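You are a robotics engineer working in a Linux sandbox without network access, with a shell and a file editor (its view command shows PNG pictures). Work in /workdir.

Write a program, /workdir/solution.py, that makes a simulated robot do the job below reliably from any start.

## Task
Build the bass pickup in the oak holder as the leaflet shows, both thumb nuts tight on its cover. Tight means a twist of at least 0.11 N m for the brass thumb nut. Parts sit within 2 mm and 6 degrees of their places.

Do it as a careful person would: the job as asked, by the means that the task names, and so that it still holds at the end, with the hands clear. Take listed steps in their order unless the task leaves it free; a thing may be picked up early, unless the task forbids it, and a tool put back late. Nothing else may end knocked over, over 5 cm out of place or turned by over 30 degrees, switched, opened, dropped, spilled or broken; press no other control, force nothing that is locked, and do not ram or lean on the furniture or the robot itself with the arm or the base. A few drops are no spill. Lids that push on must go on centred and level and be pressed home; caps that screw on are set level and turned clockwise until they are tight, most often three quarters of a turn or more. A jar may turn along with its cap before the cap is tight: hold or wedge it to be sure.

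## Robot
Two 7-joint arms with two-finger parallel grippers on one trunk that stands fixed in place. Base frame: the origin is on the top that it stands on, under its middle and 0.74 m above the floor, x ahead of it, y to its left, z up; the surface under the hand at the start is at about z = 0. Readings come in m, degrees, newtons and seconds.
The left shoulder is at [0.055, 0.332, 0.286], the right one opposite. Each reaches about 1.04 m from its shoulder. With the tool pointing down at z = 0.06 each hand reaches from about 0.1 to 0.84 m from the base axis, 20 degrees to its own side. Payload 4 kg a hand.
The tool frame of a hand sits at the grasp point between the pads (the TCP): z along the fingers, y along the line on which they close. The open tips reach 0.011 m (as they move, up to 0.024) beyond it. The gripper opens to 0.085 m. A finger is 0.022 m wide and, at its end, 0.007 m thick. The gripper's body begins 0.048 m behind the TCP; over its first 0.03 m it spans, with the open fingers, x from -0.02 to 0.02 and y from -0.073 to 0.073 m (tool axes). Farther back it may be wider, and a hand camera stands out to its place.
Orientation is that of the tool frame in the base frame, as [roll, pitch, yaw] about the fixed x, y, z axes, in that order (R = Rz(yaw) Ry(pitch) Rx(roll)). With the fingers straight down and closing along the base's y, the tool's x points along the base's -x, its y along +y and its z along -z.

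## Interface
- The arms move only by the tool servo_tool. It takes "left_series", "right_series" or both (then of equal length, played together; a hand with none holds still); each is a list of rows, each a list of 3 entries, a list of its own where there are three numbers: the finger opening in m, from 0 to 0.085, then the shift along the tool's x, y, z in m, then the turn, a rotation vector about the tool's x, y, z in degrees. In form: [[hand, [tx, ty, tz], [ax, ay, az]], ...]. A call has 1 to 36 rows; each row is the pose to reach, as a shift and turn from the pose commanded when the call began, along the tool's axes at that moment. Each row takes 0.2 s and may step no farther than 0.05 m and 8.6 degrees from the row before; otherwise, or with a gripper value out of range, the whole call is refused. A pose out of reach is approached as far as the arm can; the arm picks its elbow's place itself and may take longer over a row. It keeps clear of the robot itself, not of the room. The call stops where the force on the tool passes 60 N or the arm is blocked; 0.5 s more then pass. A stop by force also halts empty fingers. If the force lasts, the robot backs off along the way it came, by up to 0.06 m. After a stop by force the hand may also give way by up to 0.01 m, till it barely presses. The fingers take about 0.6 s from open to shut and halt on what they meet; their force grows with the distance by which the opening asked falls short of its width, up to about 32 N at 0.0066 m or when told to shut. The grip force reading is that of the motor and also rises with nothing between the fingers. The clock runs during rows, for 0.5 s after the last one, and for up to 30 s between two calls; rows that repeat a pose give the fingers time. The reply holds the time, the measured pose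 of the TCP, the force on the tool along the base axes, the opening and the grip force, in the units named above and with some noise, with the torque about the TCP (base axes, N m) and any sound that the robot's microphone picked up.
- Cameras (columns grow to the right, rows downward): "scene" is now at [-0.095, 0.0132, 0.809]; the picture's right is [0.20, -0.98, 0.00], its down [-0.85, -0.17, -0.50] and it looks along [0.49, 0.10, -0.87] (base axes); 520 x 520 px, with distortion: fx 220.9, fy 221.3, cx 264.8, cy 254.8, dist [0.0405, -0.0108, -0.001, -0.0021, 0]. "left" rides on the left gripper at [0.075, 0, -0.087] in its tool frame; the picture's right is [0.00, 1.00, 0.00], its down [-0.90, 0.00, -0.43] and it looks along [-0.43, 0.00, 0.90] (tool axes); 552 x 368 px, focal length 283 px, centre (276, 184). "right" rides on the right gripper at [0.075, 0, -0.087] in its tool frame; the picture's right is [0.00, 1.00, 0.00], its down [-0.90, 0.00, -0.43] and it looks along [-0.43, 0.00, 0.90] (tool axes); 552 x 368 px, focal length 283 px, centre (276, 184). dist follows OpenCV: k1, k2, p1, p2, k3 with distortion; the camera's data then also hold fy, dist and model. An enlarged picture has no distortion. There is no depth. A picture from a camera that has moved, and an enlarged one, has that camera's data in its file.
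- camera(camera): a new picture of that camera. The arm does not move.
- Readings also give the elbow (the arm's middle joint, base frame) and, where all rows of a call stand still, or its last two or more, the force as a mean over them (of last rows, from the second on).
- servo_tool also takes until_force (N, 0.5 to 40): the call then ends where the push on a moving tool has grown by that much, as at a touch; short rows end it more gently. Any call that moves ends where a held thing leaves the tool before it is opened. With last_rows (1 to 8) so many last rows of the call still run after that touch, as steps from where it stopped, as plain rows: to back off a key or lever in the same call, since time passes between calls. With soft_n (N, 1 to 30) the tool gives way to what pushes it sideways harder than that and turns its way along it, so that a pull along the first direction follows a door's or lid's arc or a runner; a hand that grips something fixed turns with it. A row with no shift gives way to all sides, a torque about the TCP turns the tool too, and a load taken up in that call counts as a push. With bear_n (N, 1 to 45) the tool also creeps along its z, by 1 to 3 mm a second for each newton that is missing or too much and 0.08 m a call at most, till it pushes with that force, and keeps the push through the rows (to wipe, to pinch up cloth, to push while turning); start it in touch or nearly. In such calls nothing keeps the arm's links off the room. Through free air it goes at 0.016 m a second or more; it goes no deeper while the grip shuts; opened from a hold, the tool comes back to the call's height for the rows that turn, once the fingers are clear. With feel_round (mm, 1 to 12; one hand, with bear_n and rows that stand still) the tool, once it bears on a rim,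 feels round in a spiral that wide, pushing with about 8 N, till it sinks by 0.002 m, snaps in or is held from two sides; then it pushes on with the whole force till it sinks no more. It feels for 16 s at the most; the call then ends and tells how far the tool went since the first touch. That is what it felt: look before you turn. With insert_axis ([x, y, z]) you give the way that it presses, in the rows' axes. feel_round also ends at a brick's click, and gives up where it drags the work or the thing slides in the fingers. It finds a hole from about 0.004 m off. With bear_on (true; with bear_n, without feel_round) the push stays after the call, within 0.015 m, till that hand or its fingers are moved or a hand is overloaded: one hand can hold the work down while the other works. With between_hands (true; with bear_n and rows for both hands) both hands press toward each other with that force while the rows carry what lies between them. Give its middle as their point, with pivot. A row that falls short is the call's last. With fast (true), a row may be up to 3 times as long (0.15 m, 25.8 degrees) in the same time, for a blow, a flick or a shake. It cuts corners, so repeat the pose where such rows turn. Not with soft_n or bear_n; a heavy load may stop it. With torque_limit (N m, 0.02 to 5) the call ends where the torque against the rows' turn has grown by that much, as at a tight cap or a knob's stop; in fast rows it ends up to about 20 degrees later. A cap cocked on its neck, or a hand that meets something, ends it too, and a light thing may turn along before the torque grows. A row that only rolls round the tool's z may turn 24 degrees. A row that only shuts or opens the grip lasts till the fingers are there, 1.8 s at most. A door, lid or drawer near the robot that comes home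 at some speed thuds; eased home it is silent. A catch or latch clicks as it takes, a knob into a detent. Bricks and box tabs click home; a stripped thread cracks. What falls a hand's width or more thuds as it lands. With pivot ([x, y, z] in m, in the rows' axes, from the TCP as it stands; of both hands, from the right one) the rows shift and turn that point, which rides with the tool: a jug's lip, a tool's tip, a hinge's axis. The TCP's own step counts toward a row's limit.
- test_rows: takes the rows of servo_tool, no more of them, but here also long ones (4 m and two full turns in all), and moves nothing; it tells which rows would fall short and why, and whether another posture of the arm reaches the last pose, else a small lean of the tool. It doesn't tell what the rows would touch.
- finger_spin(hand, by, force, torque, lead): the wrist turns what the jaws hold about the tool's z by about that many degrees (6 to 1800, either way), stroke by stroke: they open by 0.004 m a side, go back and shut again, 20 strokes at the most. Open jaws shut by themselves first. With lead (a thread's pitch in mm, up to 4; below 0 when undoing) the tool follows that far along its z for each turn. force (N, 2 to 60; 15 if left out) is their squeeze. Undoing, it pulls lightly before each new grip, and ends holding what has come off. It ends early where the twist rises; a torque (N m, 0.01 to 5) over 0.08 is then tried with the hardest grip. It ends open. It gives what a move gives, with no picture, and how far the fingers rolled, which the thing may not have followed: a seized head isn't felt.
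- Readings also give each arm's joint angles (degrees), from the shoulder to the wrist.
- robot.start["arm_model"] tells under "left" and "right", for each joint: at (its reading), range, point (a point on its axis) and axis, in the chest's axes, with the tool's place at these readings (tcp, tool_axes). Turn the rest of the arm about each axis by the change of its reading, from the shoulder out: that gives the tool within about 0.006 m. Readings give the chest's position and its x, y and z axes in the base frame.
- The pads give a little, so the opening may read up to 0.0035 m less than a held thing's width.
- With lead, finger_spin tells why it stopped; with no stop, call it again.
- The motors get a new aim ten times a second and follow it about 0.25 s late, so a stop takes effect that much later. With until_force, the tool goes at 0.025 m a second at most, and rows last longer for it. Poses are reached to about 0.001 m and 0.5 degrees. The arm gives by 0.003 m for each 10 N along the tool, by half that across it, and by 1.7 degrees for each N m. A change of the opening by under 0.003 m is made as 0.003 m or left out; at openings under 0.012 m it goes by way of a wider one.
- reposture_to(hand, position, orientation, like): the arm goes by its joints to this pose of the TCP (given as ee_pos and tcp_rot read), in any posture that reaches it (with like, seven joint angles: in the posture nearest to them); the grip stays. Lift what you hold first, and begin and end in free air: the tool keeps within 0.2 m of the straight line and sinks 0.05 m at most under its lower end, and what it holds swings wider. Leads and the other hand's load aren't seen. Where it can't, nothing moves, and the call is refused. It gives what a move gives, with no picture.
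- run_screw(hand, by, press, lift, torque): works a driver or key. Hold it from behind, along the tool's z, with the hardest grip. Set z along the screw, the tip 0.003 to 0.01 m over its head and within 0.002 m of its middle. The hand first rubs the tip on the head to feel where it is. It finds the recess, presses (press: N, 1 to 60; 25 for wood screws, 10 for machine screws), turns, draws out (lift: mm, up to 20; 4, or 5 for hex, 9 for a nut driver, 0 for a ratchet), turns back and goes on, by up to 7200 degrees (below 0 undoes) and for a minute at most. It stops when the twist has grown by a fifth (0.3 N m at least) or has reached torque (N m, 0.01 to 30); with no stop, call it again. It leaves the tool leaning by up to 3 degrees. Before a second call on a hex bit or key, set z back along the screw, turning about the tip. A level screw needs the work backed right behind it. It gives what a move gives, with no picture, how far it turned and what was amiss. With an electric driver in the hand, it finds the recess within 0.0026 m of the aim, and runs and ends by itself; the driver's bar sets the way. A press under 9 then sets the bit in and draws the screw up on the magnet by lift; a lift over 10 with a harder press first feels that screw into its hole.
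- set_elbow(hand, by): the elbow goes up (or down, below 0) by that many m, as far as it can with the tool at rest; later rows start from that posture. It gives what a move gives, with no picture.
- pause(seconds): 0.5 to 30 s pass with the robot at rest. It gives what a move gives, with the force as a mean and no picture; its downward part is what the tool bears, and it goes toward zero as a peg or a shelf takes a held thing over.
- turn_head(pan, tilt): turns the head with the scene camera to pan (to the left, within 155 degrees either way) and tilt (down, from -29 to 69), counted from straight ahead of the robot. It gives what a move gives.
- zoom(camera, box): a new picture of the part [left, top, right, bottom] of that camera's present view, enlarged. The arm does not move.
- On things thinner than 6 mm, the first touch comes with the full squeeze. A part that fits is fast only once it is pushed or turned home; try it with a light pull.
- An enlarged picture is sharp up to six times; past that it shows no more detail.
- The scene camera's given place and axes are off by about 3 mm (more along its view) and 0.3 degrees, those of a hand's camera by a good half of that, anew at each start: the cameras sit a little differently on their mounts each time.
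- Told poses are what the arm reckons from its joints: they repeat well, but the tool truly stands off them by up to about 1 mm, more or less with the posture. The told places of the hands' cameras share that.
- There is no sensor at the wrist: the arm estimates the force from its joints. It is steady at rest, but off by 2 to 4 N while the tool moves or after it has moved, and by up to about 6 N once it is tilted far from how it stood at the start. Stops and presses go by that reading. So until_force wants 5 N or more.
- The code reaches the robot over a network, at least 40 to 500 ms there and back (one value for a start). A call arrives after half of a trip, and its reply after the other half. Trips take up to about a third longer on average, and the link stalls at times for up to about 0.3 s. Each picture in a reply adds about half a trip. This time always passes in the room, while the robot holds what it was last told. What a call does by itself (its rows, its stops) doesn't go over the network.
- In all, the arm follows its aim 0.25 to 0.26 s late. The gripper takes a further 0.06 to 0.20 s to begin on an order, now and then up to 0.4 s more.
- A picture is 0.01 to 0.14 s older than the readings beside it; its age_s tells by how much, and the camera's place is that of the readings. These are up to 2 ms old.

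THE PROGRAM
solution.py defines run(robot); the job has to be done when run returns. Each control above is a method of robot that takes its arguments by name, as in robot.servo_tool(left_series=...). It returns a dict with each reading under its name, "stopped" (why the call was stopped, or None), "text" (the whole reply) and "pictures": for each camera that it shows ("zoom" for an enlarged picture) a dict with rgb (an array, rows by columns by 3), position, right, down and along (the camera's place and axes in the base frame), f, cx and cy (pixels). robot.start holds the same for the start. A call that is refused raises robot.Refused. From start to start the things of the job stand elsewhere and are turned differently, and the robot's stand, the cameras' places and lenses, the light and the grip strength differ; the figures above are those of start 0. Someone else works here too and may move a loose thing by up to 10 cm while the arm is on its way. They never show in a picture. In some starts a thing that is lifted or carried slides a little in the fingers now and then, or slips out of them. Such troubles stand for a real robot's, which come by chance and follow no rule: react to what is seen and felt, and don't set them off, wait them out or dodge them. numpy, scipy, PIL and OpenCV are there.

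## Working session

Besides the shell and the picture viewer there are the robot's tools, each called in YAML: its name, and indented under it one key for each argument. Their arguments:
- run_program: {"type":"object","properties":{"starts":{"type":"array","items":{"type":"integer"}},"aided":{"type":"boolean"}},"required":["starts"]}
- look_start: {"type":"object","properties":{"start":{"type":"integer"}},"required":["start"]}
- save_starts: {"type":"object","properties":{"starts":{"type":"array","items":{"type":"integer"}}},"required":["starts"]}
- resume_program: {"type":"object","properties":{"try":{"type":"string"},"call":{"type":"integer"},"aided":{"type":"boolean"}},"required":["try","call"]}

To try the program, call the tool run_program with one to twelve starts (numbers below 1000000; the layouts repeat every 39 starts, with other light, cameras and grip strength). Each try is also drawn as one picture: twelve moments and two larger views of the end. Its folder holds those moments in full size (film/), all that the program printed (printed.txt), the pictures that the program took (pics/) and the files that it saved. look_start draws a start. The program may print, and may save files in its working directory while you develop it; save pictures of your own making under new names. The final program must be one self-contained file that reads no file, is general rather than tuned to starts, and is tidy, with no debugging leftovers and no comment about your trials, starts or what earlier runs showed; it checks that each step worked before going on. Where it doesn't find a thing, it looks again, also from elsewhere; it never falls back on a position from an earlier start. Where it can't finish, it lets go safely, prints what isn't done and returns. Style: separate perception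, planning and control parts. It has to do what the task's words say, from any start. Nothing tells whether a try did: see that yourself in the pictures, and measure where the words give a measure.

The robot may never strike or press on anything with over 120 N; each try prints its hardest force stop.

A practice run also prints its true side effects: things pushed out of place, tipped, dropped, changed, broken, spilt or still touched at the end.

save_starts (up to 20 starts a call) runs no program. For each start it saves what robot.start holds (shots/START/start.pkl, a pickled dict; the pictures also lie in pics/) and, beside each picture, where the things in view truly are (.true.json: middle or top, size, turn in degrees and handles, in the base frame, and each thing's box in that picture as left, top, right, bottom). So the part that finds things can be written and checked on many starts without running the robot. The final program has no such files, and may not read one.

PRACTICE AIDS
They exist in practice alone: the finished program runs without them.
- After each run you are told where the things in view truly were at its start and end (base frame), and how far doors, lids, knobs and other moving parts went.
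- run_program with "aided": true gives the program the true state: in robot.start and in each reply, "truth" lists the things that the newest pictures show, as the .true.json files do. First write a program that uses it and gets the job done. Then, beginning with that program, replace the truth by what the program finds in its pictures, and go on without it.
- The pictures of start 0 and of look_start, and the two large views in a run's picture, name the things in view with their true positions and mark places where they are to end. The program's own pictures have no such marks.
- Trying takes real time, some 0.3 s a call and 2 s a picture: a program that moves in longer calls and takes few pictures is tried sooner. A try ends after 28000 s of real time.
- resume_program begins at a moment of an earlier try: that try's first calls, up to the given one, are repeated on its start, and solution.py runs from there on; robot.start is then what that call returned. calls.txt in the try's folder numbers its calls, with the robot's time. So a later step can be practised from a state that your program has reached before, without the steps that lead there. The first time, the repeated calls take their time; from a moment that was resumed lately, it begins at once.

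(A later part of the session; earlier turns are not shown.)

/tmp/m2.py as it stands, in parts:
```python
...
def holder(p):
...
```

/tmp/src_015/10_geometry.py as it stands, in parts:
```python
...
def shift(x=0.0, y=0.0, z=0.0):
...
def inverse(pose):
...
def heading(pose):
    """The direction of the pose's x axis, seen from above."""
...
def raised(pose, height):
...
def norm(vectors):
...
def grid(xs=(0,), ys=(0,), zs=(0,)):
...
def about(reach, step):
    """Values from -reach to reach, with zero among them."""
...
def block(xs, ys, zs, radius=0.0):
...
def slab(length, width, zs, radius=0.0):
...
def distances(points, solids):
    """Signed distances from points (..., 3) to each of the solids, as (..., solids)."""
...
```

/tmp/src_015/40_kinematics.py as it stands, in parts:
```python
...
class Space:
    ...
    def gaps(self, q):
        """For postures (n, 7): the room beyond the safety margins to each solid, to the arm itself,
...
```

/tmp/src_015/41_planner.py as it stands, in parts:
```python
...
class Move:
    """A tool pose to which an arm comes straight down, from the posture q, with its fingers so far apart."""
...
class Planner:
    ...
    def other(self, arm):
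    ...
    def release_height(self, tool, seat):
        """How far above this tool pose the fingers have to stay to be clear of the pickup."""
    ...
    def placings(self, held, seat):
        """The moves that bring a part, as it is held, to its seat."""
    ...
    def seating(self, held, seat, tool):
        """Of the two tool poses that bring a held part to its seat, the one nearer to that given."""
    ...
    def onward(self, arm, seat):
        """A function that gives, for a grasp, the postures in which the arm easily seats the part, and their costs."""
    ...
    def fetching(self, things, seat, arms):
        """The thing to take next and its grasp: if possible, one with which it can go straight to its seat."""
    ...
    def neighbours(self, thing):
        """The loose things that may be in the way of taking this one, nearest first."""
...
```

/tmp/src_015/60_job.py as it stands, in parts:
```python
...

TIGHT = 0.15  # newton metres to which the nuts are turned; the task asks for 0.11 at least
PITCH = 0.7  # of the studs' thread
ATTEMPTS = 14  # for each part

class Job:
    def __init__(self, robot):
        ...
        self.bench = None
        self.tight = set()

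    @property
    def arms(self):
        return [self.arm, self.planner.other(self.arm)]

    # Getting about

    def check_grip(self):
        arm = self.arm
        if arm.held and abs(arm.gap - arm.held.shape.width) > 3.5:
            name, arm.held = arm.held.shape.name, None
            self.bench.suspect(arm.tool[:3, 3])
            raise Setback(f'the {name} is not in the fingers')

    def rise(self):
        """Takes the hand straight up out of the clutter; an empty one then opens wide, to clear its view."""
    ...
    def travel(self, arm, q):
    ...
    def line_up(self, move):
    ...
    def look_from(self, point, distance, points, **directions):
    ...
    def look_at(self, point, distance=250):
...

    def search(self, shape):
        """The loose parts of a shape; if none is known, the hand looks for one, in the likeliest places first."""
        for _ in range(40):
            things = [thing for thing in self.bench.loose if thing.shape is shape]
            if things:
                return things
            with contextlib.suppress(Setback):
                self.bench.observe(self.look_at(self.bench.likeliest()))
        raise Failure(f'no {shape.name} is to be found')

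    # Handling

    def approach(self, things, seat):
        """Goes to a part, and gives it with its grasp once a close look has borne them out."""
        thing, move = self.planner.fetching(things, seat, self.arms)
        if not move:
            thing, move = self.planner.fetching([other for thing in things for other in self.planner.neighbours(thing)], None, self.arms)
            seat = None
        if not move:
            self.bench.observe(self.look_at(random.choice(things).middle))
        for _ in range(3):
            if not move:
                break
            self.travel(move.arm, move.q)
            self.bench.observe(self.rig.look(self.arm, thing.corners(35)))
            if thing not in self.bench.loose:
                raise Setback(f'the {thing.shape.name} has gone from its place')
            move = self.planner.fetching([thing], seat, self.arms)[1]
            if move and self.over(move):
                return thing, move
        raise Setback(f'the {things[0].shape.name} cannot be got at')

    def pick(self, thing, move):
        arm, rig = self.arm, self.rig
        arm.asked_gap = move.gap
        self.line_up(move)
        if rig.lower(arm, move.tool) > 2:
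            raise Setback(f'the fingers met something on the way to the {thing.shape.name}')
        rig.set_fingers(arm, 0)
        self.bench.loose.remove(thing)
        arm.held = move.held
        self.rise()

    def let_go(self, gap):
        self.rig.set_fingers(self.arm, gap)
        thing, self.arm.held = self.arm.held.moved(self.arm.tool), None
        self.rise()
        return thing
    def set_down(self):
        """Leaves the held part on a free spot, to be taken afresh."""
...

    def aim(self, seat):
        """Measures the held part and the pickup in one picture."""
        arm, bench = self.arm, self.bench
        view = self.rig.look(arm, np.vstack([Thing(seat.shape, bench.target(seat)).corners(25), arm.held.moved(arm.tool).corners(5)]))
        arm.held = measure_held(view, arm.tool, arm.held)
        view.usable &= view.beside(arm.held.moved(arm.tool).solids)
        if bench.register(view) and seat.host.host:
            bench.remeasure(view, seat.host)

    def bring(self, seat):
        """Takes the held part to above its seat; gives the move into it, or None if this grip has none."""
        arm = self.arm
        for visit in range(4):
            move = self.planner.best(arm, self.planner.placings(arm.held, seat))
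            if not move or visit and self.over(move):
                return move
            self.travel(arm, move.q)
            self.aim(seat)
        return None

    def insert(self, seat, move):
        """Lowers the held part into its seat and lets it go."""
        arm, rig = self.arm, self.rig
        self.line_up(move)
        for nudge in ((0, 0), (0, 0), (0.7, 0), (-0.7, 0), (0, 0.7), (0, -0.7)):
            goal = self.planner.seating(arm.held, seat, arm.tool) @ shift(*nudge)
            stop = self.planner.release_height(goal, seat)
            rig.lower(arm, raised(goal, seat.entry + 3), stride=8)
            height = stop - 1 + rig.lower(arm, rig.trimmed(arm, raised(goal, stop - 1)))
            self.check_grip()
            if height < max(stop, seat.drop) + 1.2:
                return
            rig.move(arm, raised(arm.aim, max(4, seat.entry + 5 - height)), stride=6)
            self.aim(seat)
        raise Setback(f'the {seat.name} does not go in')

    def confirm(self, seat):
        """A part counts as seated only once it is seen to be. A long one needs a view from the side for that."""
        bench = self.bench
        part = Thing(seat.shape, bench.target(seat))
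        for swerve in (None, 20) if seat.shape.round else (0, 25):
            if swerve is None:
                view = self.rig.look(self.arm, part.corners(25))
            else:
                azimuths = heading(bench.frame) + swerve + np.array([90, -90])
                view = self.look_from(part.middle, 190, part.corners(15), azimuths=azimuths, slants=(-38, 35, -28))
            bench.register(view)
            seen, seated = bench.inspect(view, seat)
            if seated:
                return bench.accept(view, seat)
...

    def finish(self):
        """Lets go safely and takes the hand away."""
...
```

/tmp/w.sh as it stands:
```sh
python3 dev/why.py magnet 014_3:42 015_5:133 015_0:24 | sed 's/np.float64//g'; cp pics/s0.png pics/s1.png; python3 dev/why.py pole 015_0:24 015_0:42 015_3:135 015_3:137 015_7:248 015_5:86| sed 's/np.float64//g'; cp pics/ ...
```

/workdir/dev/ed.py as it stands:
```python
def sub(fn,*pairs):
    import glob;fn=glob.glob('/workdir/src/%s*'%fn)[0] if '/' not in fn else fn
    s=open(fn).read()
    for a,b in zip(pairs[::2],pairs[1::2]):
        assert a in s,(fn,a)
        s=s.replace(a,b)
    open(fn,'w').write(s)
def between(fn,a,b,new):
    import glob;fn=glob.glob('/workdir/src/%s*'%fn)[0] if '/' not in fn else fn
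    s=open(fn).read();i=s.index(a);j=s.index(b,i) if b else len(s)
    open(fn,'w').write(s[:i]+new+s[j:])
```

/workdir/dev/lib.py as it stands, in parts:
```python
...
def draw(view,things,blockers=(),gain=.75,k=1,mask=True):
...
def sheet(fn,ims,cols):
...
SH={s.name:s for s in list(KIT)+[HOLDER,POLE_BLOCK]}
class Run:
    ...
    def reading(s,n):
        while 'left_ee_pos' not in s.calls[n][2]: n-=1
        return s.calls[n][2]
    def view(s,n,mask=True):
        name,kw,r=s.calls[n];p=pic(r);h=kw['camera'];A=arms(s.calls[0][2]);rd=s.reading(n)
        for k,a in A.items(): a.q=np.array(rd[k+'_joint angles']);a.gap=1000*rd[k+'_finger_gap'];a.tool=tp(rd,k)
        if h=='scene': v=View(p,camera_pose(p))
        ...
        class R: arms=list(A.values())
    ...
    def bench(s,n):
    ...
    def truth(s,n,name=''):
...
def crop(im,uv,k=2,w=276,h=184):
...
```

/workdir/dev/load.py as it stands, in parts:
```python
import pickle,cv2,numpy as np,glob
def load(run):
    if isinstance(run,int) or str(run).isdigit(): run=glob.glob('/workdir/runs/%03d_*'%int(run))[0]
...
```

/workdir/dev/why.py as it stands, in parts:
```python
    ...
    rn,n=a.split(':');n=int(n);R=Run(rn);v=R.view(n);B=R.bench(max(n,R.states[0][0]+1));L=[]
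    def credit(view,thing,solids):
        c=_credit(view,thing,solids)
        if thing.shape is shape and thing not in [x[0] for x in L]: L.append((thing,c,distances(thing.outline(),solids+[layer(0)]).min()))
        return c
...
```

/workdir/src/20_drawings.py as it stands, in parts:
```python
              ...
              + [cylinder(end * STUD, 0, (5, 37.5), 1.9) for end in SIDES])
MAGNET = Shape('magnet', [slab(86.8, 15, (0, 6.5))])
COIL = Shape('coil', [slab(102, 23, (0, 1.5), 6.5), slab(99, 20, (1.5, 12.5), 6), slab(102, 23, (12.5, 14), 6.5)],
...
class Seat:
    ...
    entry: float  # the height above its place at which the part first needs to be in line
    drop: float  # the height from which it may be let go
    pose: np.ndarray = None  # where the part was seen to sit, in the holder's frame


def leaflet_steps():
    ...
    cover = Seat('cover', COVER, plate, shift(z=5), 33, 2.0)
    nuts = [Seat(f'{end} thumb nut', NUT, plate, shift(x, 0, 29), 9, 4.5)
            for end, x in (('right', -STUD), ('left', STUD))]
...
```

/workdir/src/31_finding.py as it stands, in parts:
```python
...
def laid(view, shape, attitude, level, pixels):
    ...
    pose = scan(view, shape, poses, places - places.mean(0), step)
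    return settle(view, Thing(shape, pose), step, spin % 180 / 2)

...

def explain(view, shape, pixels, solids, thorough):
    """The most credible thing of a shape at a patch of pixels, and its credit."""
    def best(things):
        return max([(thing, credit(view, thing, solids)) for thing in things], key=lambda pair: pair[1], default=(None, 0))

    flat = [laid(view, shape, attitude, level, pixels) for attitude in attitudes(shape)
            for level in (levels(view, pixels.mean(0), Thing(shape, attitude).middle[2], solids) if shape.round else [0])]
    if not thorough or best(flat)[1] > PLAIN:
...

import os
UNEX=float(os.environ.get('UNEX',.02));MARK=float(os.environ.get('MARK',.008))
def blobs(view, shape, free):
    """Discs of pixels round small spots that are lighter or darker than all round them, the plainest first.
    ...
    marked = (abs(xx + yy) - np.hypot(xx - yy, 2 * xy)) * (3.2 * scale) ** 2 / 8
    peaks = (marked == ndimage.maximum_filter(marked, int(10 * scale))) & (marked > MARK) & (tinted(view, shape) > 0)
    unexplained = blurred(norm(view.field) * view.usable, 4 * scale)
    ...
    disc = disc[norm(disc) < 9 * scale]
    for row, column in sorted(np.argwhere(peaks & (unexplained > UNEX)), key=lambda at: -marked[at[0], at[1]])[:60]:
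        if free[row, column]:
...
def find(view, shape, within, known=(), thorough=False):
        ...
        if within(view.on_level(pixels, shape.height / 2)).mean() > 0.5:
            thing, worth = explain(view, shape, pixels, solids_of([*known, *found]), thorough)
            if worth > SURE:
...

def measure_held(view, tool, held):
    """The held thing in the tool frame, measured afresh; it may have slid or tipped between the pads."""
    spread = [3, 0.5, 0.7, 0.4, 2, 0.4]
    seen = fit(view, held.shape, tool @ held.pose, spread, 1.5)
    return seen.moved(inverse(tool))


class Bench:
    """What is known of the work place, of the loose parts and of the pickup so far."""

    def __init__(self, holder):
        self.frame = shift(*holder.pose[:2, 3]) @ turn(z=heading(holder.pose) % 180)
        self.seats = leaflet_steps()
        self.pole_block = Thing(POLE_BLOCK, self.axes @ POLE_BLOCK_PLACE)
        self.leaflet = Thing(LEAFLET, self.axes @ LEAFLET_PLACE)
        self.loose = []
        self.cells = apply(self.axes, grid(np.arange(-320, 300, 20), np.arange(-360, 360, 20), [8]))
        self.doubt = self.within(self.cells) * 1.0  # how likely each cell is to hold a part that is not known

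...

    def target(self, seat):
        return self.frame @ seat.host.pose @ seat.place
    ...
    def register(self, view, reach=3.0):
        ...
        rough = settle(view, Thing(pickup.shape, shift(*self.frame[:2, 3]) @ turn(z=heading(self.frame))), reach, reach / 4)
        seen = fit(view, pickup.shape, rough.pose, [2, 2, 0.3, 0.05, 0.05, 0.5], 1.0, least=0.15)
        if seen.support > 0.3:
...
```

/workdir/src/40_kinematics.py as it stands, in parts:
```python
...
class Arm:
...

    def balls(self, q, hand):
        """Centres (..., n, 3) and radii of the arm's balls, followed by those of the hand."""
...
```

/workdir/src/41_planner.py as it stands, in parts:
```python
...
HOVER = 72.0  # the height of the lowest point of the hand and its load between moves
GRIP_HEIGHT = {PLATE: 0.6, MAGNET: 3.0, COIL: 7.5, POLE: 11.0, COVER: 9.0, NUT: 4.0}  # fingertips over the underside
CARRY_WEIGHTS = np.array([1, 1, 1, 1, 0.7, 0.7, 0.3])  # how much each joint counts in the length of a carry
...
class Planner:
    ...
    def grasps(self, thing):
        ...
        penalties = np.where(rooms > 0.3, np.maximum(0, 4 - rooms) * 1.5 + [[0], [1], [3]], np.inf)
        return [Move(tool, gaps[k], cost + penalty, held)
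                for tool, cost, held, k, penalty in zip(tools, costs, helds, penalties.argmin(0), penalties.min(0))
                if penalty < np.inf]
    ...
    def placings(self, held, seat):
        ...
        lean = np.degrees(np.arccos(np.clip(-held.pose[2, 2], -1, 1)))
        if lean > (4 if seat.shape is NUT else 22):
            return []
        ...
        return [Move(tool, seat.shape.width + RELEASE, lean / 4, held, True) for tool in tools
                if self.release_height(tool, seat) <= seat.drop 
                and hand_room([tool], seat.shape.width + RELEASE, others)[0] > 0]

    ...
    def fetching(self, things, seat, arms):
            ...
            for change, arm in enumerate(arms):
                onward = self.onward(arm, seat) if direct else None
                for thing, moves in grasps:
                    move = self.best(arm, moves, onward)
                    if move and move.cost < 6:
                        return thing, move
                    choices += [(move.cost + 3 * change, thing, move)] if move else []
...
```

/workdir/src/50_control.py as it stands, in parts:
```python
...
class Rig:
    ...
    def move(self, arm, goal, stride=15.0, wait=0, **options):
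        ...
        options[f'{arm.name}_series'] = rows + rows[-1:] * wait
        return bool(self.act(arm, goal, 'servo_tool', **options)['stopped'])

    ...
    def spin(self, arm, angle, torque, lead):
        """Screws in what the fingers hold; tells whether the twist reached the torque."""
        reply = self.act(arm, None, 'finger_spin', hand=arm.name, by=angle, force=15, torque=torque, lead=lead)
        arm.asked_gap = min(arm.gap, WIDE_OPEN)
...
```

View /workdir/pics/s0.png

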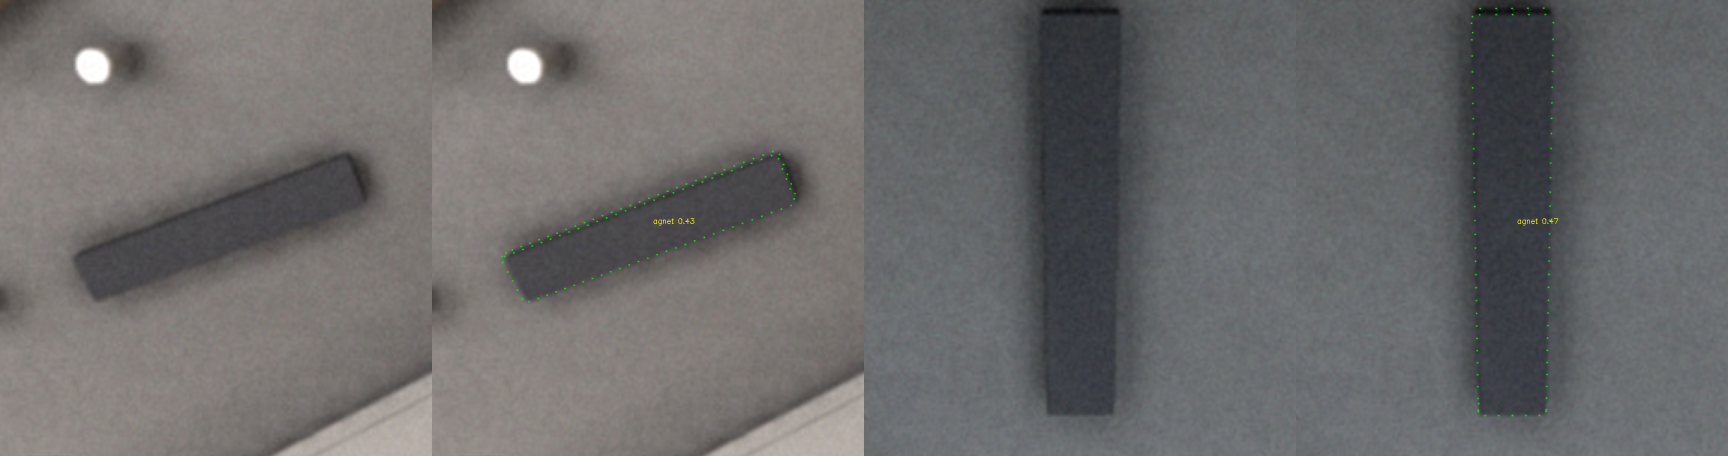

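```bash
cd /workdir; export OMP_NUM_THREADS=1 OPENBLAS_NUM_THREADS=1; python3 - <<'E'
exec(open('/workdir/dev/ed.py').read())
sub('20',"MAGNET = Shape('magnet', [slab(86.8, 15, (0, 6.5))])","MAGNET = Shape('magnet', [slab(86.8, 15, (0, 6.5))], crispness=0.8)")
sub('31',"""import os
UNEX=float(os.environ.get('UNEX',.02));MARK=float(os.environ.get('MARK',.008))
""","","(marked > MARK)","(marked > 0.008)","unexplained > UNEX","unexplained > 0.02",
"    return settle(view, Thing(shape, pose), step, spin % 180 / 2)","    return settle(view, Thing(shape, pose), step * (1 if shape.round else 2), spin % 180 / 2)")
between('31','def credit','def explain','''def credit(view, thing, others):
    """The support of a thing, less for an unlikely way of resting; none for a wrong colour or a cut into another."""
    shape, solids = thing.shape, solids_of(others) + [layer(0)]
    rims = np.vstack([other.outline() for other in others] + [np.full(3, FAR)])
    gap = min(distances(thing.outline(), solids[:-1] + [layer(-FAR / 2)]).min(), distances(rims, thing.solids).min())
    if shape.round:
        spots = view.project(thing.middle + 0.3 * shape.width * grid(SIDES, SIDES, SIDES))
        if sample(tinted(view, shape).astype('f4'), spots[None]).mean() < 0.5:
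            return 0.0
        if not thing.askew and distances([*thing.middle[:2], thing.bottom - 1], solids).min() > 1:
            return 0.0
    if min(gap, thing.bottom) < (-6 if thing.askew else -3):
        return 0.0
    propped = thing.askew or thing.bottom > 2
    return thing.support - 0.06 * (thing.lean > 3) - propped * (0.05 if gap < 3 else 0.3)


''')
sub('31',"def explain(view, shape, pixels, solids, thorough):","def explain(view, shape, pixels, others, thorough):",
"credit(view, thing, solids)) for thing in things]","credit(view, thing, others)) for thing in things]",
"Thing(shape, attitude).middle[2], solids) if shape.round","Thing(shape, attitude).middle[2], solids_of(others)) if shape.round",
"explain(view, shape, pixels, solids_of([*known, *found]), thorough)","explain(view, shape, pixels, [*known, *found], thorough)")
sub('/workdir/dev/why.py',"distances(thing.outline(),solids+[layer(0)]).min()","distances(thing.outline(),solids_of(solids)+[layer(0)]).min()")
E
sh /tmp/w.sh
```

```text
014_3:42 6 1.9s [([428.0, -58.0, 3.0], 0, (0.76), (0.76), -0.0), ([438.0, 47.0, 3.0], 0, (0.59), (0.59), 0.0), ([442.0, 49.0, 11.0], 1, (0.63), (0.33), 6.9)]
015_5:133 5 5.1s [([450.0, 170.0, 3.0], 0, (0.54), (0.54), 0.0), ([448.0, 179.0, 22.0], 9, (0.71), (0.35), 14.7), ([448.0, 179.0, 23.0], 13, (0.68), (0.32), 14.6)]
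015_0:24 1 2.5s [([209.0, 35.0, 3.0], 0, (0.83), (0.83), 0.0)]
015_0:24 182 2.5s [([224.0, 171.0, 11.0], 0, (0.6), (0.6), 1.0), ([224.0, 171.0, 10.0], 0, (0.58), (0.58), 0.0), ([239.0, 141.0, 9.0], 0, (0.53), (0.53), -0.0)]
015_0:42 94 1.2s [([231.0, -14.0, 11.0], 0, (0.36), (0.36), 1.0), ([231.0, -15.0, 10.0], 0, (0.35), (0.35), 0.0), ([222.0, 12.0, 6.0], 90, (0.32), (0.26), -0.7)]
015_3:135 208 2.6s [([396.0, 118.0, 9.0], 0, (0.98), (0.98), -0.0), ([347.0, 138.0, 48.0], 11, (0.58), (0.47), -2.7), ([348.0, 130.0, 22.0], 82, (0.54), (0.43), -3.2)]
015_3:137 74 1.1s [([338.0, 137.0, 32.0], 75, (0.64), (0.53), -3.6), ([336.0, 136.0, 29.0], 75, (0.55), (0.44), -2.2), ([339.0, 144.0, 35.0], 0, (0.27), (0.22), -2.9)]
015_7:248 34 0.5s [([24.0, 460.0, 9.0], 0, (0.62), (0.62), -0.0), ([57.0, 413.0, 9.0], 0, (0.57), (0.57), -0.0), ([20.0, 457.0, 5.0], 90, (0.39), (0.33), 0.1)]
015_5:86 109 1.3s [([170.0, 290.0, 9.0], 0, (0.58), (0.58), -0.0), ([170.0, 289.0, 10.0], 0, (0.58), (0.58), 1.0), ([137.0, 363.0, 10.0], 0, (0.58), (0.58), 0.0)]
014_4:54 5 3.9s [([119.0, 377.0, 19.0], 0, (0.17), (0.17), -0.1), ([123.0, 385.0, 32.0], 13, (0.53), (0.17), -0.5), ([130.0, 404.0, 53.0], 39, (0.17), (-0.19), 20.0)]
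014_4:59 5 4.0s [([123.0, 382.0, 19.0], 0, (0.2), (0.2), 0.1), ([123.0, 384.0, 33.0], 13, (0.51), (0.15), 0.7), ([127.0, 388.0, 33.0], 15, (0.32), (-0.04), 3.9)]
015_5:45 10 4.9s [([299.0, -41.0, 33.0], 12, (0.57), (0.46), -0.7), ([298.0, -44.0, 33.0], 13, (0.36), (0.25), -2.7), ([362.0, 112.0, 41.0], 2, (0.08), (0.03), 1.9)]
```

View /workdir/pics/s2.png

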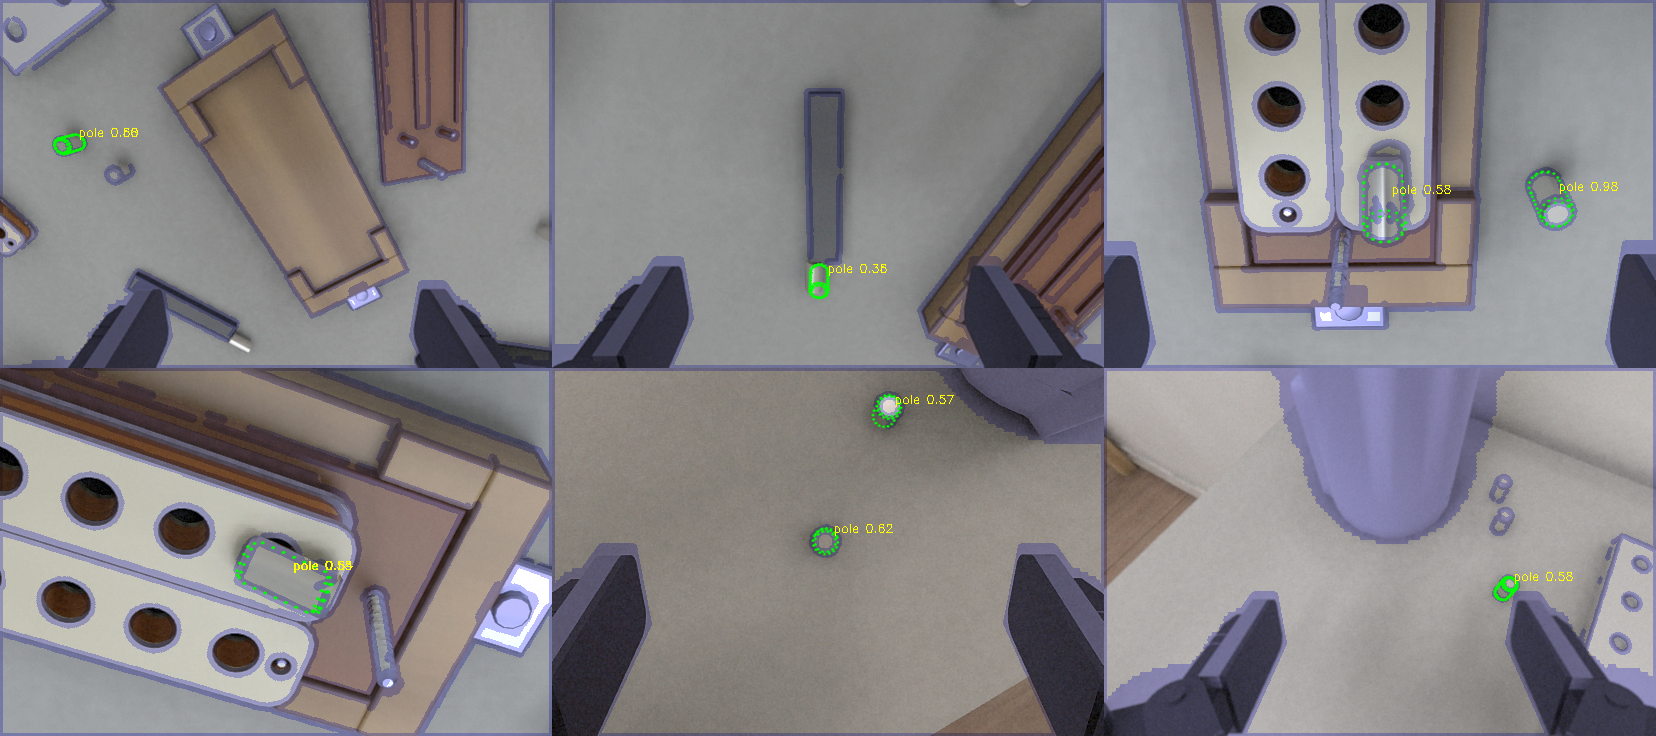

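```bash
cd /workdir; export OMP_NUM_THREADS=1 OPENBLAS_NUM_THREADS=1; python3 - <<'E'
exec(open('/workdir/dev/ed.py').read())
between('31','def levels','def laid','''def levels(view, pixel, rise, solids):
    """The heights of the surfaces on which a thing whose middle shows near this pixel could rest."""
    solids = [solid for solid in solids if min(solid.half[:2]) > 3] + [layer(0)]
    tops = np.array([solid.corners()[:, 2].max() for solid in solids])
    places = np.array([view.on_level(pixel, top + rise) for top in tops])
    borne = distances(places - [0, 0, rise], solids).diagonal() < 3
    tops = np.sort(tops[borne & (distances(places, solids).min(-1) > -3)])
    return tops[np.diff(tops, append=FAR) > 2]


''')
E
cat > dev/near.py <<'E'
exec(open('/workdir/dev/lib.py').read())
# near.py shape run:n x y : explanations near a place
shape=SH[sys.argv[1]];_credit=credit;ims=[]
for a in sys.argv[2:]:
    rn,n,x,y=a.split(':');n=int(n);R=Run(rn);v=R.view(n);B=R.bench(max(n,R.states[0][0]+1));L=[];c=np.array([float(x),float(y)])
    def credit(view,thing,others):
        k=_credit(view,thing,others)
        if thing.shape is shape and thing not in [x[0] for x in L] and norm(thing.middle[:2]-c)<25: L.append((thing,k))
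        return k
    if v.shows(Thing(HOLDER,B.frame).corners()).mean()>.2 and R.calls[n][1]['camera']!='scene': B.register(v)
    B.loose=[t for t in B.loose if t.shape is not shape];B.observe(v);L.sort(key=lambda x:-x[0].support)
    print(a,[t for t in R.truth(n) if norm(np.array(t[1][:2])-c)<25])
    for t,k in L[:7]: print('   ',t.middle,'lean %.0f s%.2f c%.2f'%(t.lean,t.support,k))
    u=v.project(np.r_[c,L[0][0].middle[2] if L else 5])*3
    ims+=[crop(draw(v,[],gain=.6,k=3),u,w=400,h=300),crop(draw(v,[t for t,k in L[:1]],gain=.6,k=3,mask=False),u,w=400,h=300)]
sheet('pics/s0.png',ims,4)
E
python3 dev/near.py pole 015_0:24:231:-16 015_0:42:231:-16 015_3:135:346:139 015_3:137:346:139
```

```text
015_0:24:231:-16 [('steel pole', [229.0, -16.0, 5.0], None, 90)]
    [236.9 -10.   11.2] lean 90 s0.34 c0.00
    [233.2 -13.7   4.7] lean 90 s0.32 c0.26
    [233.2 -13.7   4.7] lean 90 s0.32 c0.26
    [223.5 -20.5   4.7] lean 90 s0.31 c0.25
    [234.3  -4.    9.5] lean 0 s0.23 c0.23
    [234.3  -4.    9.5] lean 0 s0.23 c0.23
    [220.1 -16.7   9.5] lean 0 s0.08 c0.08
015_0:42:231:-16 [('steel pole', [229.0, -16.0, 5.0], None, 90)]
    [231.4 -14.6   9.5] lean 0 s0.35 c0.35
    [229.6 -10.5  16. ] lean 0 s0.34 c0.00
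    [221.6 -26.    4.7] lean 90 s0.22 c0.16
    [236.3 -14.6   4.7] lean 90 s0.20 c0.14
    [222.2 -16.2   9.5] lean 0 s0.12 c0.12
015_3:135:346:139 [('steel pole', [346.0, 139.0, 46.0], None, 74)]
    [355.  134.1  31.5] lean 90 s0.61 c0.00
    [348.  135.5  32. ] lean 76 s0.59 c0.48
    [355.  131.3  25.6] lean 90 s0.55 c0.44
    [348.3 130.3  21.8] lean 82 s0.54 c0.43
    [347.3 149.9  51.3] lean 24 s0.53 c0.42
    [346.6 138.3  51.6] lean 10 s0.51 c0.40
    [346.7 139.3  51.4] lean 0 s0.48 c0.43
015_3:137:346:139 [('steel pole', [346.0, 139.0, 46.0], None, 74)]
    [336.4 136.3  29.1] lean 75 s0.59 c0.48
    [338.2 136.8  32.5] lean 75 s0.57 c0.46
    [332.8 135.5  22.5] lean 76 s0.38 c0.27
    [332.6 135.4  22.1] lean 90 s0.35 c0.00
    [338.4 138.   32.6] lean 90 s0.31 c0.00
    [336.9 138.8  29.3] lean 90 s0.30 c0.00
    [335.5 137.3  27.1] lean 90 s0.30 c0.00
```

View /workdir/pics/s0.png

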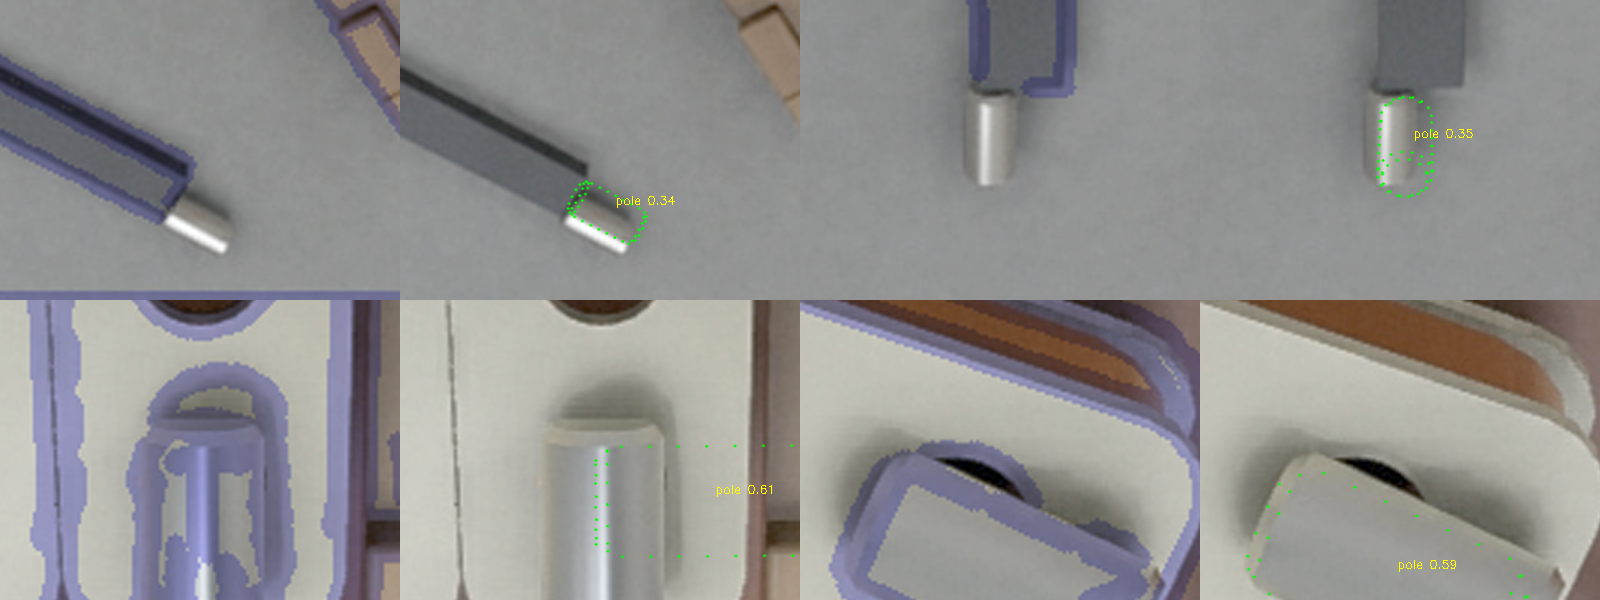

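```bash
cd /workdir; export OMP_NUM_THREADS=1 OPENBLAS_NUM_THREADS=1; python3 - <<'E'
exec(open('/workdir/dev/lib.py').read())
import collections
for n,name,kw,r,t in load('runs/016_start4'):
    if name=='finger_spin': print(n,kw,r['stopped'],'|',r['text'][:230].replace('\n',' '), np.array(r['left_ee_pos'])*1000, r['left_tcp_rot'])
G=collections.defaultdict(list)
for rn in ['014_1','014_3','014_4','015_0','015_1','015_3','015_4','015_5','015_7']:
    R=Run(rn)
    for n,(c,kw,r) in R.calls.items():
        if c=='servo_tool':
            for h in('left','right'):
                s=kw.get(h+'_series')
                if s and len(s)==2 and s[0][0]==0: G[round(r[h+'_finger_gap']*100)].append(round(r[h+'_finger_gap']*1000,1))
            if r['stopped']: G['why'].append(r['stopped'][:60])
print(collections.Counter(G.pop('why')))
for k in sorted(G): print(k,sorted(G[k]))
E
```

```text
Traceback (most recent call last):
  File "<stdin>", line 3, in <module>
  File "/workdir/dev/load.py", line 4, in load
    fn=glob.glob(run+'/**/rec.pkl',recursive=True)[0]
       ~~~~~~~~~~~~~~~~~~~~~~~~~~~~~~~~~~~~~~~~~~~^^^
IndexError: list index out of range
```

```bash
cd /workdir; export OMP_NUM_THREADS=1 OPENBLAS_NUM_THREADS=1; cat runs/016_start4/printed.txt | cut -c1-420; python3 - <<'E'
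exec(open('/workdir/dev/lib.py').read())
import collections
G=collections.defaultdict(list)
for rn in ['014_1','014_3','014_4','015_0','015_1','015_3','015_4','015_5','015_7']:
    R=Run(rn)
    for n,(c,kw,r) in R.calls.items():
        if c=='servo_tool':
            for h in('left','right'):
                s=kw.get(h+'_series')
                if s and len(s)==2 and s[0][0]==0: G[round(r[h+'_finger_gap']*100)].append(round(r[h+'_finger_gap']*1000,1))
            if r['stopped']: G['why'].append(r['stopped'][:70])
print(collections.Counter(G.pop('why')))
for k in sorted(G): print(k,sorted(G[k]))
E
```

```text
[([0.334, 0.541, 0.051], -78.0)]
0.09 ['fingers rolled: 436.0', 'strokes: 5', 'stopped: the twist at the wrist rose to the torque asked for'] 0.0741 []
0.11 ['fingers rolled: 2.0', 'strokes: 2', 'stopped: the twist at the wrist rose to the torque asked for'] 0.074 []
0.13 ['fingers rolled: 2.0', 'strokes: 2', 'stopped: the twist at the wrist rose to the torque asked for'] 0.0736 []
0.15 ['fingers rolled: 2.0', 'strokes: 2', 'stopped: the twist at the wrist rose to the torque asked for'] 0.0734 []
0.15 ['fingers rolled: 2.0', 'strokes: 2', 'stopped: the twist at the wrist rose to the torque asked for'] 0.0734 []
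0.18 ['fingers rolled: 2.0', 'strokes: 2', 'stopped: the twist at the wrist rose to the torque asked for'] 0.0735 [([0.334, 0.541, 0.051], 170.0)]
0.21 ['fingers rolled: 2.0', 'strokes: 2', 'stopped: the twist at the wrist rose to the torque asked for'] 0.0733 [([0.334, 0.541, 0.051], 163.0)]
0.25 ['fingers rolled: 2.0', 'strokes: 2', 'stopped: the twist at the wrist rose to the torque asked for'] 0.0733 [([0.334, 0.541, 0.051], 156.0)]
0.3 ['fingers rolled: 2.0', 'strokes: 2', 'stopped: the twist at the wrist rose to the torque asked for'] 0.073 [([0.334, 0.541, 0.051], 149.0)]
0.35 ['fingers rolled: 273.0', 'strokes: 9', 'stopped: the twist at the wrist rose to the torque asked for'] 0.0735 [([0.334, 0.541, 0.051], 139.0)]
0.4 ['fingers rolled: 174.0', 'strokes: 6', 'stopped: the twist at the wrist rose to the torque asked for'] 0.0753 []
0.5 ['fingers rolled: 150.0', 'strokes: 5', 'stopped: it turns too hard, or the strokes slip, at about 0.'] 0.0757 []
Counter({'stopped in row 3 (left hand): the force on the tool changed by as much': 82, 'stopped in row 2 (left hand): the force on the tool changed by as much': 54, 'stopped in row 4 (left hand): the force on the tool changed by as much': 17, 'stopped in row 1 (left hand): the force on the tool changed by as much': 4, 'stopped in row 19 (left hand): the force on the tool changed by as muc': 2, 'stopped in row 3 (right hand): the force on the tool changed by as muc': 2, 'stopped in row 4 (right hand): the force on the tool changed by as muc': 2, 'stopped in row 19 (right hand): the force on the tool changed by as mu': 1, 'stopped in row 18 (right hand): the force on the tool changed by as mu': 1})
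0 [0.0, 0.0]
1 [9.1, 9.1, 9.1, 9.1, 9.1, 9.1, 9.2, 9.2, 9.2, 9.2, 9.2, 9.2, 9.4, 9.4, 9.4, 9.4, 9.4, 9.4, 9.4, 9.4, 9.4, 9.4, 9.4, 9.4, 9.4, 9.4, 9.4, 9.4, 9.4, 9.4, 9.6, 9.6, 9.6, 9.6, 9.6, 9.6, 9.6, 9.6, 9.6, 9.6, 9.6, 9.6, 9.6, 9.6, 9.6, 9.6, 9.6, 9.7, 9.7, 9.7, 9.7, 9.7, 9.7, 9.7, 9.7, 9.7, 9.7, 9.7, 14.1, 14.1, 14.1, 14.4, 14.4, 14.7, 14.7, 14.8, 14.8, 14.8, 14.8, 14.9, 14.9]
2 [15.2, 15.2, 15.2, 15.2, 15.2, 15.2, 15.2, 15.2, 15.2, 15.2, 15.2, 15.2, 15.2, 15.2, 15.2, 15.2, 15.2, 15.2, 22.6, 22.6, 22.6, 22.6, 22.6, 22.6, 22.6, 22.6, 22.6, 22.6, 22.7, 22.7, 22.8, 22.8, 22.8, 22.8, 22.8, 22.8]
5 [52.3, 52.3, 52.4, 52.4, 52.4, 52.4, 52.4, 52.4, 52.4, 52.4, 52.5, 52.5, 52.5, 52.5, 52.5, 52.5, 52.5, 52.5, 52.5]
```

```bash
cd /workdir; export OMP_NUM_THREADS=1 OPENBLAS_NUM_THREADS=1; python3 - <<'E'
exec(open('/workdir/dev/ed.py').read())
sub('60',"TIGHT = 0.15 ","TIGHT = 0.22 ","ATTEMPTS = 14 ","ATTEMPTS = 25 ",
"""        self.tight = set()
""","""        self.entries = {}  # for each seat, the move by which its part went in
        self.tight = set()  # the seats of the nuts that were felt to be tight
        self.unseen = None  # where a part has left the hand and has not been looked at since
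""",
"""        if arm.held and abs(arm.gap - arm.held.shape.width) > 3.5:
            name, arm.held = arm.held.shape.name, None
            self.bench.suspect(arm.tool[:3, 3])
            raise Setback(f'the {name} is not in the fingers')
""","""        if arm.held and not arm.grips(arm.held.shape):
            lost, arm.held = arm.held.moved(arm.tool), None
            self.unseen = lost.middle * [1, 1, 0]
            raise Setback(f'the {lost.shape.name} has slipped out of the fingers')
""")
between('60','    def search','    # Handling','''    def search(self, shape):
        """The loose parts of a shape that have given the least trouble. If none is known, or only such as
        have given much, the hand looks for others, in the likeliest places first."""
        bench = self.bench
        for looks in range(40):
            things = [thing for thing in bench.loose if thing.shape is shape]
            least = min(map(bench.troubles, things), default=None)
            if things and (least < 3 or looks > 1):
                return [thing for thing in things if bench.troubles(thing) == least]
            with contextlib.suppress(Setback):
                bench.observe(self.look_at(bench.likeliest()))
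        raise Failure(f'no {shape.name} is to be found')

''')
between('60','    def approach','    def let_go','''    def approach(self, things, seat):
        """Goes to a part, and gives it with its grasp once a close look has borne them out."""
        bench, planner = self.bench, self.planner
        thing, move = planner.fetching(things, seat, self.arms)
        if not move:
            thing, move = planner.fetching([other for thing in things for other in planner.neighbours(thing)], None, self.arms)
        if not move:
            thing = random.choice(things)
            bench.observe(self.look_at(thing.middle))
        for _ in range(3 if move else 0):
            self.travel(move.arm, move.q)
            bench.observe(self.rig.look(self.arm, thing.corners(35)))
            move = thing in bench.loose and planner.fetching([thing], seat, self.arms)[1]
            if not move:
                break
            if self.over(move):
                return thing, move
        bench.failures.append(thing.middle)
        raise Setback(f'the {thing.shape.name} ' + ('cannot be got at' if thing in bench.loose else 'has gone from its place'))

    def pick(self, thing, move):
        arm, rig = self.arm, self.rig
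        arm.asked_gap = move.gap
        self.line_up(move)
        if rig.lower(arm, move.tool) < 2:
            rig.set_fingers(arm, 0)
            if arm.grips(thing.shape):
                self.bench.loose.remove(thing)
                arm.held = move.held
                return self.rise()
            rig.set_fingers(arm, max(move.gap, arm.gap + RELEASE))
        self.bench.failures.append(thing.middle)
        raise Setback(f'the fingers did not get hold of the {thing.shape.name}')

''')
between('60','    def aim','    def bring','''    def aim(self, seat):
        """Measures the held part and the pickup in one picture; tells whether the part showed as it should."""
        arm, bench = self.arm, self.bench
        view = self.rig.look(arm, np.vstack([Thing(seat.shape, bench.target(seat)).corners(25), arm.held.moved(arm.tool).corners(5)]))
        arm.held = measure_held(view, arm.tool, arm.held)
        view.usable &= view.beside(arm.held.moved(arm.tool).solids)
        if bench.register(view) and seat.host.host:
            bench.remeasure(view, seat.host)
        return arm.held.support > 0.25

''')
between('60','    def bring','    def finish','''    def bring(self, seat):
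        """Takes the held part to above its seat; gives the move into it, or None if this grip has none."""
        arm = self.arm
        for visit in range(4):
            move = self.planner.best(arm, self.planner.placings(arm.held, seat))
            if not move or visit and self.over(move):
                return move
            self.travel(arm, move.q)
            if not self.aim(seat):
                break
        return None

    def insert(self, seat, move):
        """Lowers the held part into its seat, gently; tells whether it went all the way."""
        arm, rig, planner = self.arm, self.rig, self.planner
        self.line_up(move)
        for nudge in ((0, 0), (0, 0), (1, 0), (-1, 0), (0, 0.7), (0, -0.7), (2, 0), (-2, 0)):
            rig.lower(arm, raised(planner.seating(arm.held, seat, arm.tool), seat.entry + 4), stride=8)
            self.check_grip()
            if not self.aim(seat) or not planner.placings(arm.held, seat):
                break
            goal = planner.seating(arm.held, seat, arm.tool) @ shift(*nudge)
            rig.move(arm, rig.trimmed(arm, raised(goal, seat.entry + 3)))
            stop = planner.release_height(goal, seat)
            for _ in range(2):
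                height = stop - 1 + rig.lower(arm, rig.trimmed(arm, raised(goal, stop - 1)), force=6, stride=1)
                self.check_grip()
                if height < max(stop, seat.slack) + 1.2:
                    return True
                if height > seat.entry - 2:
                    break
            rig.move(arm, raised(arm.aim, max(3, seat.entry + 4 - height)), stride=3)
        return False

    def tighten(self, seat):
        """Screws the nut between the fingers down, until the twist has reached the torque twice running."""
        arm, rig, move = self.arm, self.rig, self.entries[seat]
        grip = self.planner.seating(arm.held or move.held, seat, arm.tool)
        arm.held, stops = None, 0
        for _ in range(8):
            stops = stops + 1 if rig.spin(arm, 1800, TIGHT, PITCH) else 0
            if stops == 2:
                return self.tight.add(seat)
            rig.lower(arm, grip)

    def retighten(self, seat):
        """Goes back to a nut that is on its stud but not down on the cover, and starts it afresh."""
        move = self.entries[seat]
        self.travel(move.arm, move.q)
        self.bench.register(self.rig.look(self.arm, Thing(NUT, self.bench.target(seat)).corners(25)))
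        self.arm.asked_gap = NUT.width + 12
        self.line_up(move)
        self.rig.lower(self.arm, self.planner.seating(move.held, seat, self.arm.tool))
        self.unseen = self.bench.target(seat)[:3, 3]
        self.rig.spin(self.arm, -360, TIGHT, -PITCH)
        self.tighten(seat)

    def place(self, seat):
        """Puts a part into its seat, or sets it down where it is easier to take or out of the way."""
        if not self.arm.held:
            self.pick(*self.approach(self.bench.strays or self.search(seat.shape), seat))
        move = self.entries[seat] = self.arm.held.shape is seat.shape and self.bring(seat)
        if not move or not self.insert(seat, move):
            self.rise()
            return self.set_down()
        self.unseen = self.bench.target(seat)[:3, 3]
        if seat.shape is NUT:
            self.tighten(seat)
        else:
            self.let_go(move.gap)

    def confirm(self, seat):
        """A part counts as seated only once it is seen to be. A long one needs a view from the side for that."""
        bench = self.bench
        part = Thing(seat.shape, bench.target(seat))
        for swerve in (None, 20) if seat.shape.round else (0, 25):
            if swerve is None:
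                view = self.rig.look(self.arm, part.corners(25))
            else:
                azimuths = heading(bench.frame) + swerve + np.array([90, -90])
                view = self.look_from(part.middle, 190, part.corners(15), azimuths=azimuths, slants=(-38, 35, -28))
            bench.register(view)
            seen, seated = bench.inspect(view, seat)
            if seated:
                return bench.accept(view, seat)
        self.tight.discard(seat)
        seat.pose = None
        if seen.support > SURE and seat.shape is NUT:
            seat.pose = inverse(bench.frame) @ seen.pose
        elif seen.support > SURE and not seat.shape.round:
            bench.loose.append(seen)

    def review(self, seat):
        """Looks where a part has left the hand: it may be in its seat, on the pickup or on the bench."""
        bench, point, self.unseen = self.bench, self.unseen, None
        if norm(point - bench.target(seat)[:3, 3]) < 90 and self.entries.get(seat):
            self.confirm(seat)
        if seat.pose is None:
            bench.suspect(point)
            bench.observe(self.look_at(point, 210))

    def attempt(self, seat):
        self.rise()
        if self.unseen is not None:
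            self.review(seat)
        elif seat.pose is None:
            self.place(seat)
        else:
            self.retighten(seat)

    def done(self, seat):
        return self.unseen is None and seat.pose is not None and (seat.shape is not NUT or seat in self.tight)

    def build(self):
        for seat in self.bench.seats[1:]:
            trouble = 'it does not sit right'
            for _ in range(ATTEMPTS):
                try:
                    self.attempt(seat)
                except Setback as setback:
                    trouble = setback
                if self.done(seat):
                    break
            else:
                raise Failure(f'the {seat.name} could not be put in: {trouble}')

''')
sub('60',"ATTEMPTS = 25  # for each part","ATTEMPTS = 40  # steps for each part")
sub('40',"    def balls(self, q, hand):",'''    def grips(self, shape):
        """Whether the fingers stand as far apart as they do on a part of this shape."""
        return abs(self.gap - shape.width) < 2.5

    def balls(self, q, hand):''')
sub('41',"PLATE: 0.6, MAGNET: 3.0, COIL: 7.5, POLE: 11.0","PLATE: 0.8, MAGNET: 3.0, COIL: 7.5, POLE: 9.0",
"        if lean > (4 if seat.shape is NUT else 22):","        if lean > (4 if seat.shape is NUT else 22) or held.shape is not seat.shape:",
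"<= seat.drop \n","<= seat.drop\n",
"""        return [Move(tool, gaps[k], cost + penalty, held)
""","""        troubles = self.bench.troubles(thing)  # after a grasp has failed, others get their chance
        penalties += 3 * min(troubles, 3) * np.random.default_rng(troubles).random(len(tools))
        return [Move(tool, gaps[k], cost + penalty, held)
""",
"                onward = self.onward(arm, seat) if direct else None\n                for thing, moves in grasps:\n",
"                onward = self.onward(arm, seat) if direct else None\n                for thing, moves in grasps:\n                    if direct and (thing.askew or thing.shape is not seat.shape):\n                        continue\n")
sub('31',"        self.loose = []\n","        self.loose = []\n        self.failures = []  # the places at which a part could not be taken\n",
"    def target(self, seat):",'''    @property
    def strays(self):
        """The loose parts that lie on or over the holder."""
        over = block((-86, 86), (-34, 34), (15, FAR)).moved(self.frame)
        return [thing for thing in self.loose if distances(thing.outline(), [over]).min() < 0 and self.troubles(thing) < 6]

    def troubles(self, thing):
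        return sum(norm(place - thing.middle) < 12 for place in self.failures)

    def target(self, seat):''',
"[2, 2, 0.3, 0.05, 0.05, 0.5]","[2, 2, 1, 0.05, 0.05, 0.5]")
sub('20',"    drop: float  # the height from which it may be let go\n","    drop: float  # the height from which it may be let go\n    slack: float = 0.5  # the height at which it may come to a stop before it is home\n",
"shift(x, 0, 29), 9, 4.5)","shift(x, 0, 29), 9, 4.5, 4.5)")
between('31','def measure_held','class Bench','''def measure_held(view, tool, held):
    """The held thing in the tool frame, measured afresh; it may have slid or tipped between the pads."""
    spread = [3, 0.5, 0.7, 0.4, 2, 0.4]
    seen = fit(view, held.shape, tool @ held.pose, spread, 1.5)
    if seen.support < SURE:
        poses = [held.moved(tool).tipped(*angle * tool[:3, 1]) for angle in about(32, 4)]
        slides = grid(about(9, 0.75), zs=about(4, 2)) @ tool[:3, :3].T
        slid = fit(view, held.shape, scan(view, held.shape, poses, slides, 0.75), [3, 0.5, 2, 0.4, 3, 0.4], 1.5)
        seen = slid if slid.support > seen.support + 0.08 else seen
    return seen.moved(inverse(tool))


''')
E
sed -n '/def undone/,$p' src/60_job.py; grep -n "lower(" src/*.py
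```

```text
    def undone(self):
        seats = self.bench.seats if self.bench else leaflet_steps()
        return [seat.name for seat in seats if seat.pose is None or seat.shape is NUT and seat not in self.tight]


def run(robot):
    job = Job(robot)
    try:
        job.get_ready()
        job.survey()
        job.build()
    except (Setback, Failure) as reason:
        print(f'Giving up: {reason}.')
    job.finish()
    undone = job.undone()
    print(f'Not done: {", ".join(undone)}.' if undone else 'The pickup is built and both thumb nuts are tight.')
src/50_control.py:71:    def lower(self, arm, goal, force=TOUCH, stride=4.0):
src/60_job.py:155:        if rig.lower(arm, move.tool) < 2:
src/60_job.py:178:        self.rig.lower(arm, raised(move.tool, -2))
src/60_job.py:209:            rig.lower(arm, raised(planner.seating(arm.held, seat, arm.tool), seat.entry + 4), stride=8)
src/60_job.py:217:                height = stop - 1 + rig.lower(arm, rig.trimmed(arm, raised(goal, stop - 1)), force=6, stride=1)
src/60_job.py:235:            rig.lower(arm, grip)
src/60_job.py:244:        self.rig.lower(self.arm, self.planner.seating(move.held, seat, self.arm.tool))
```

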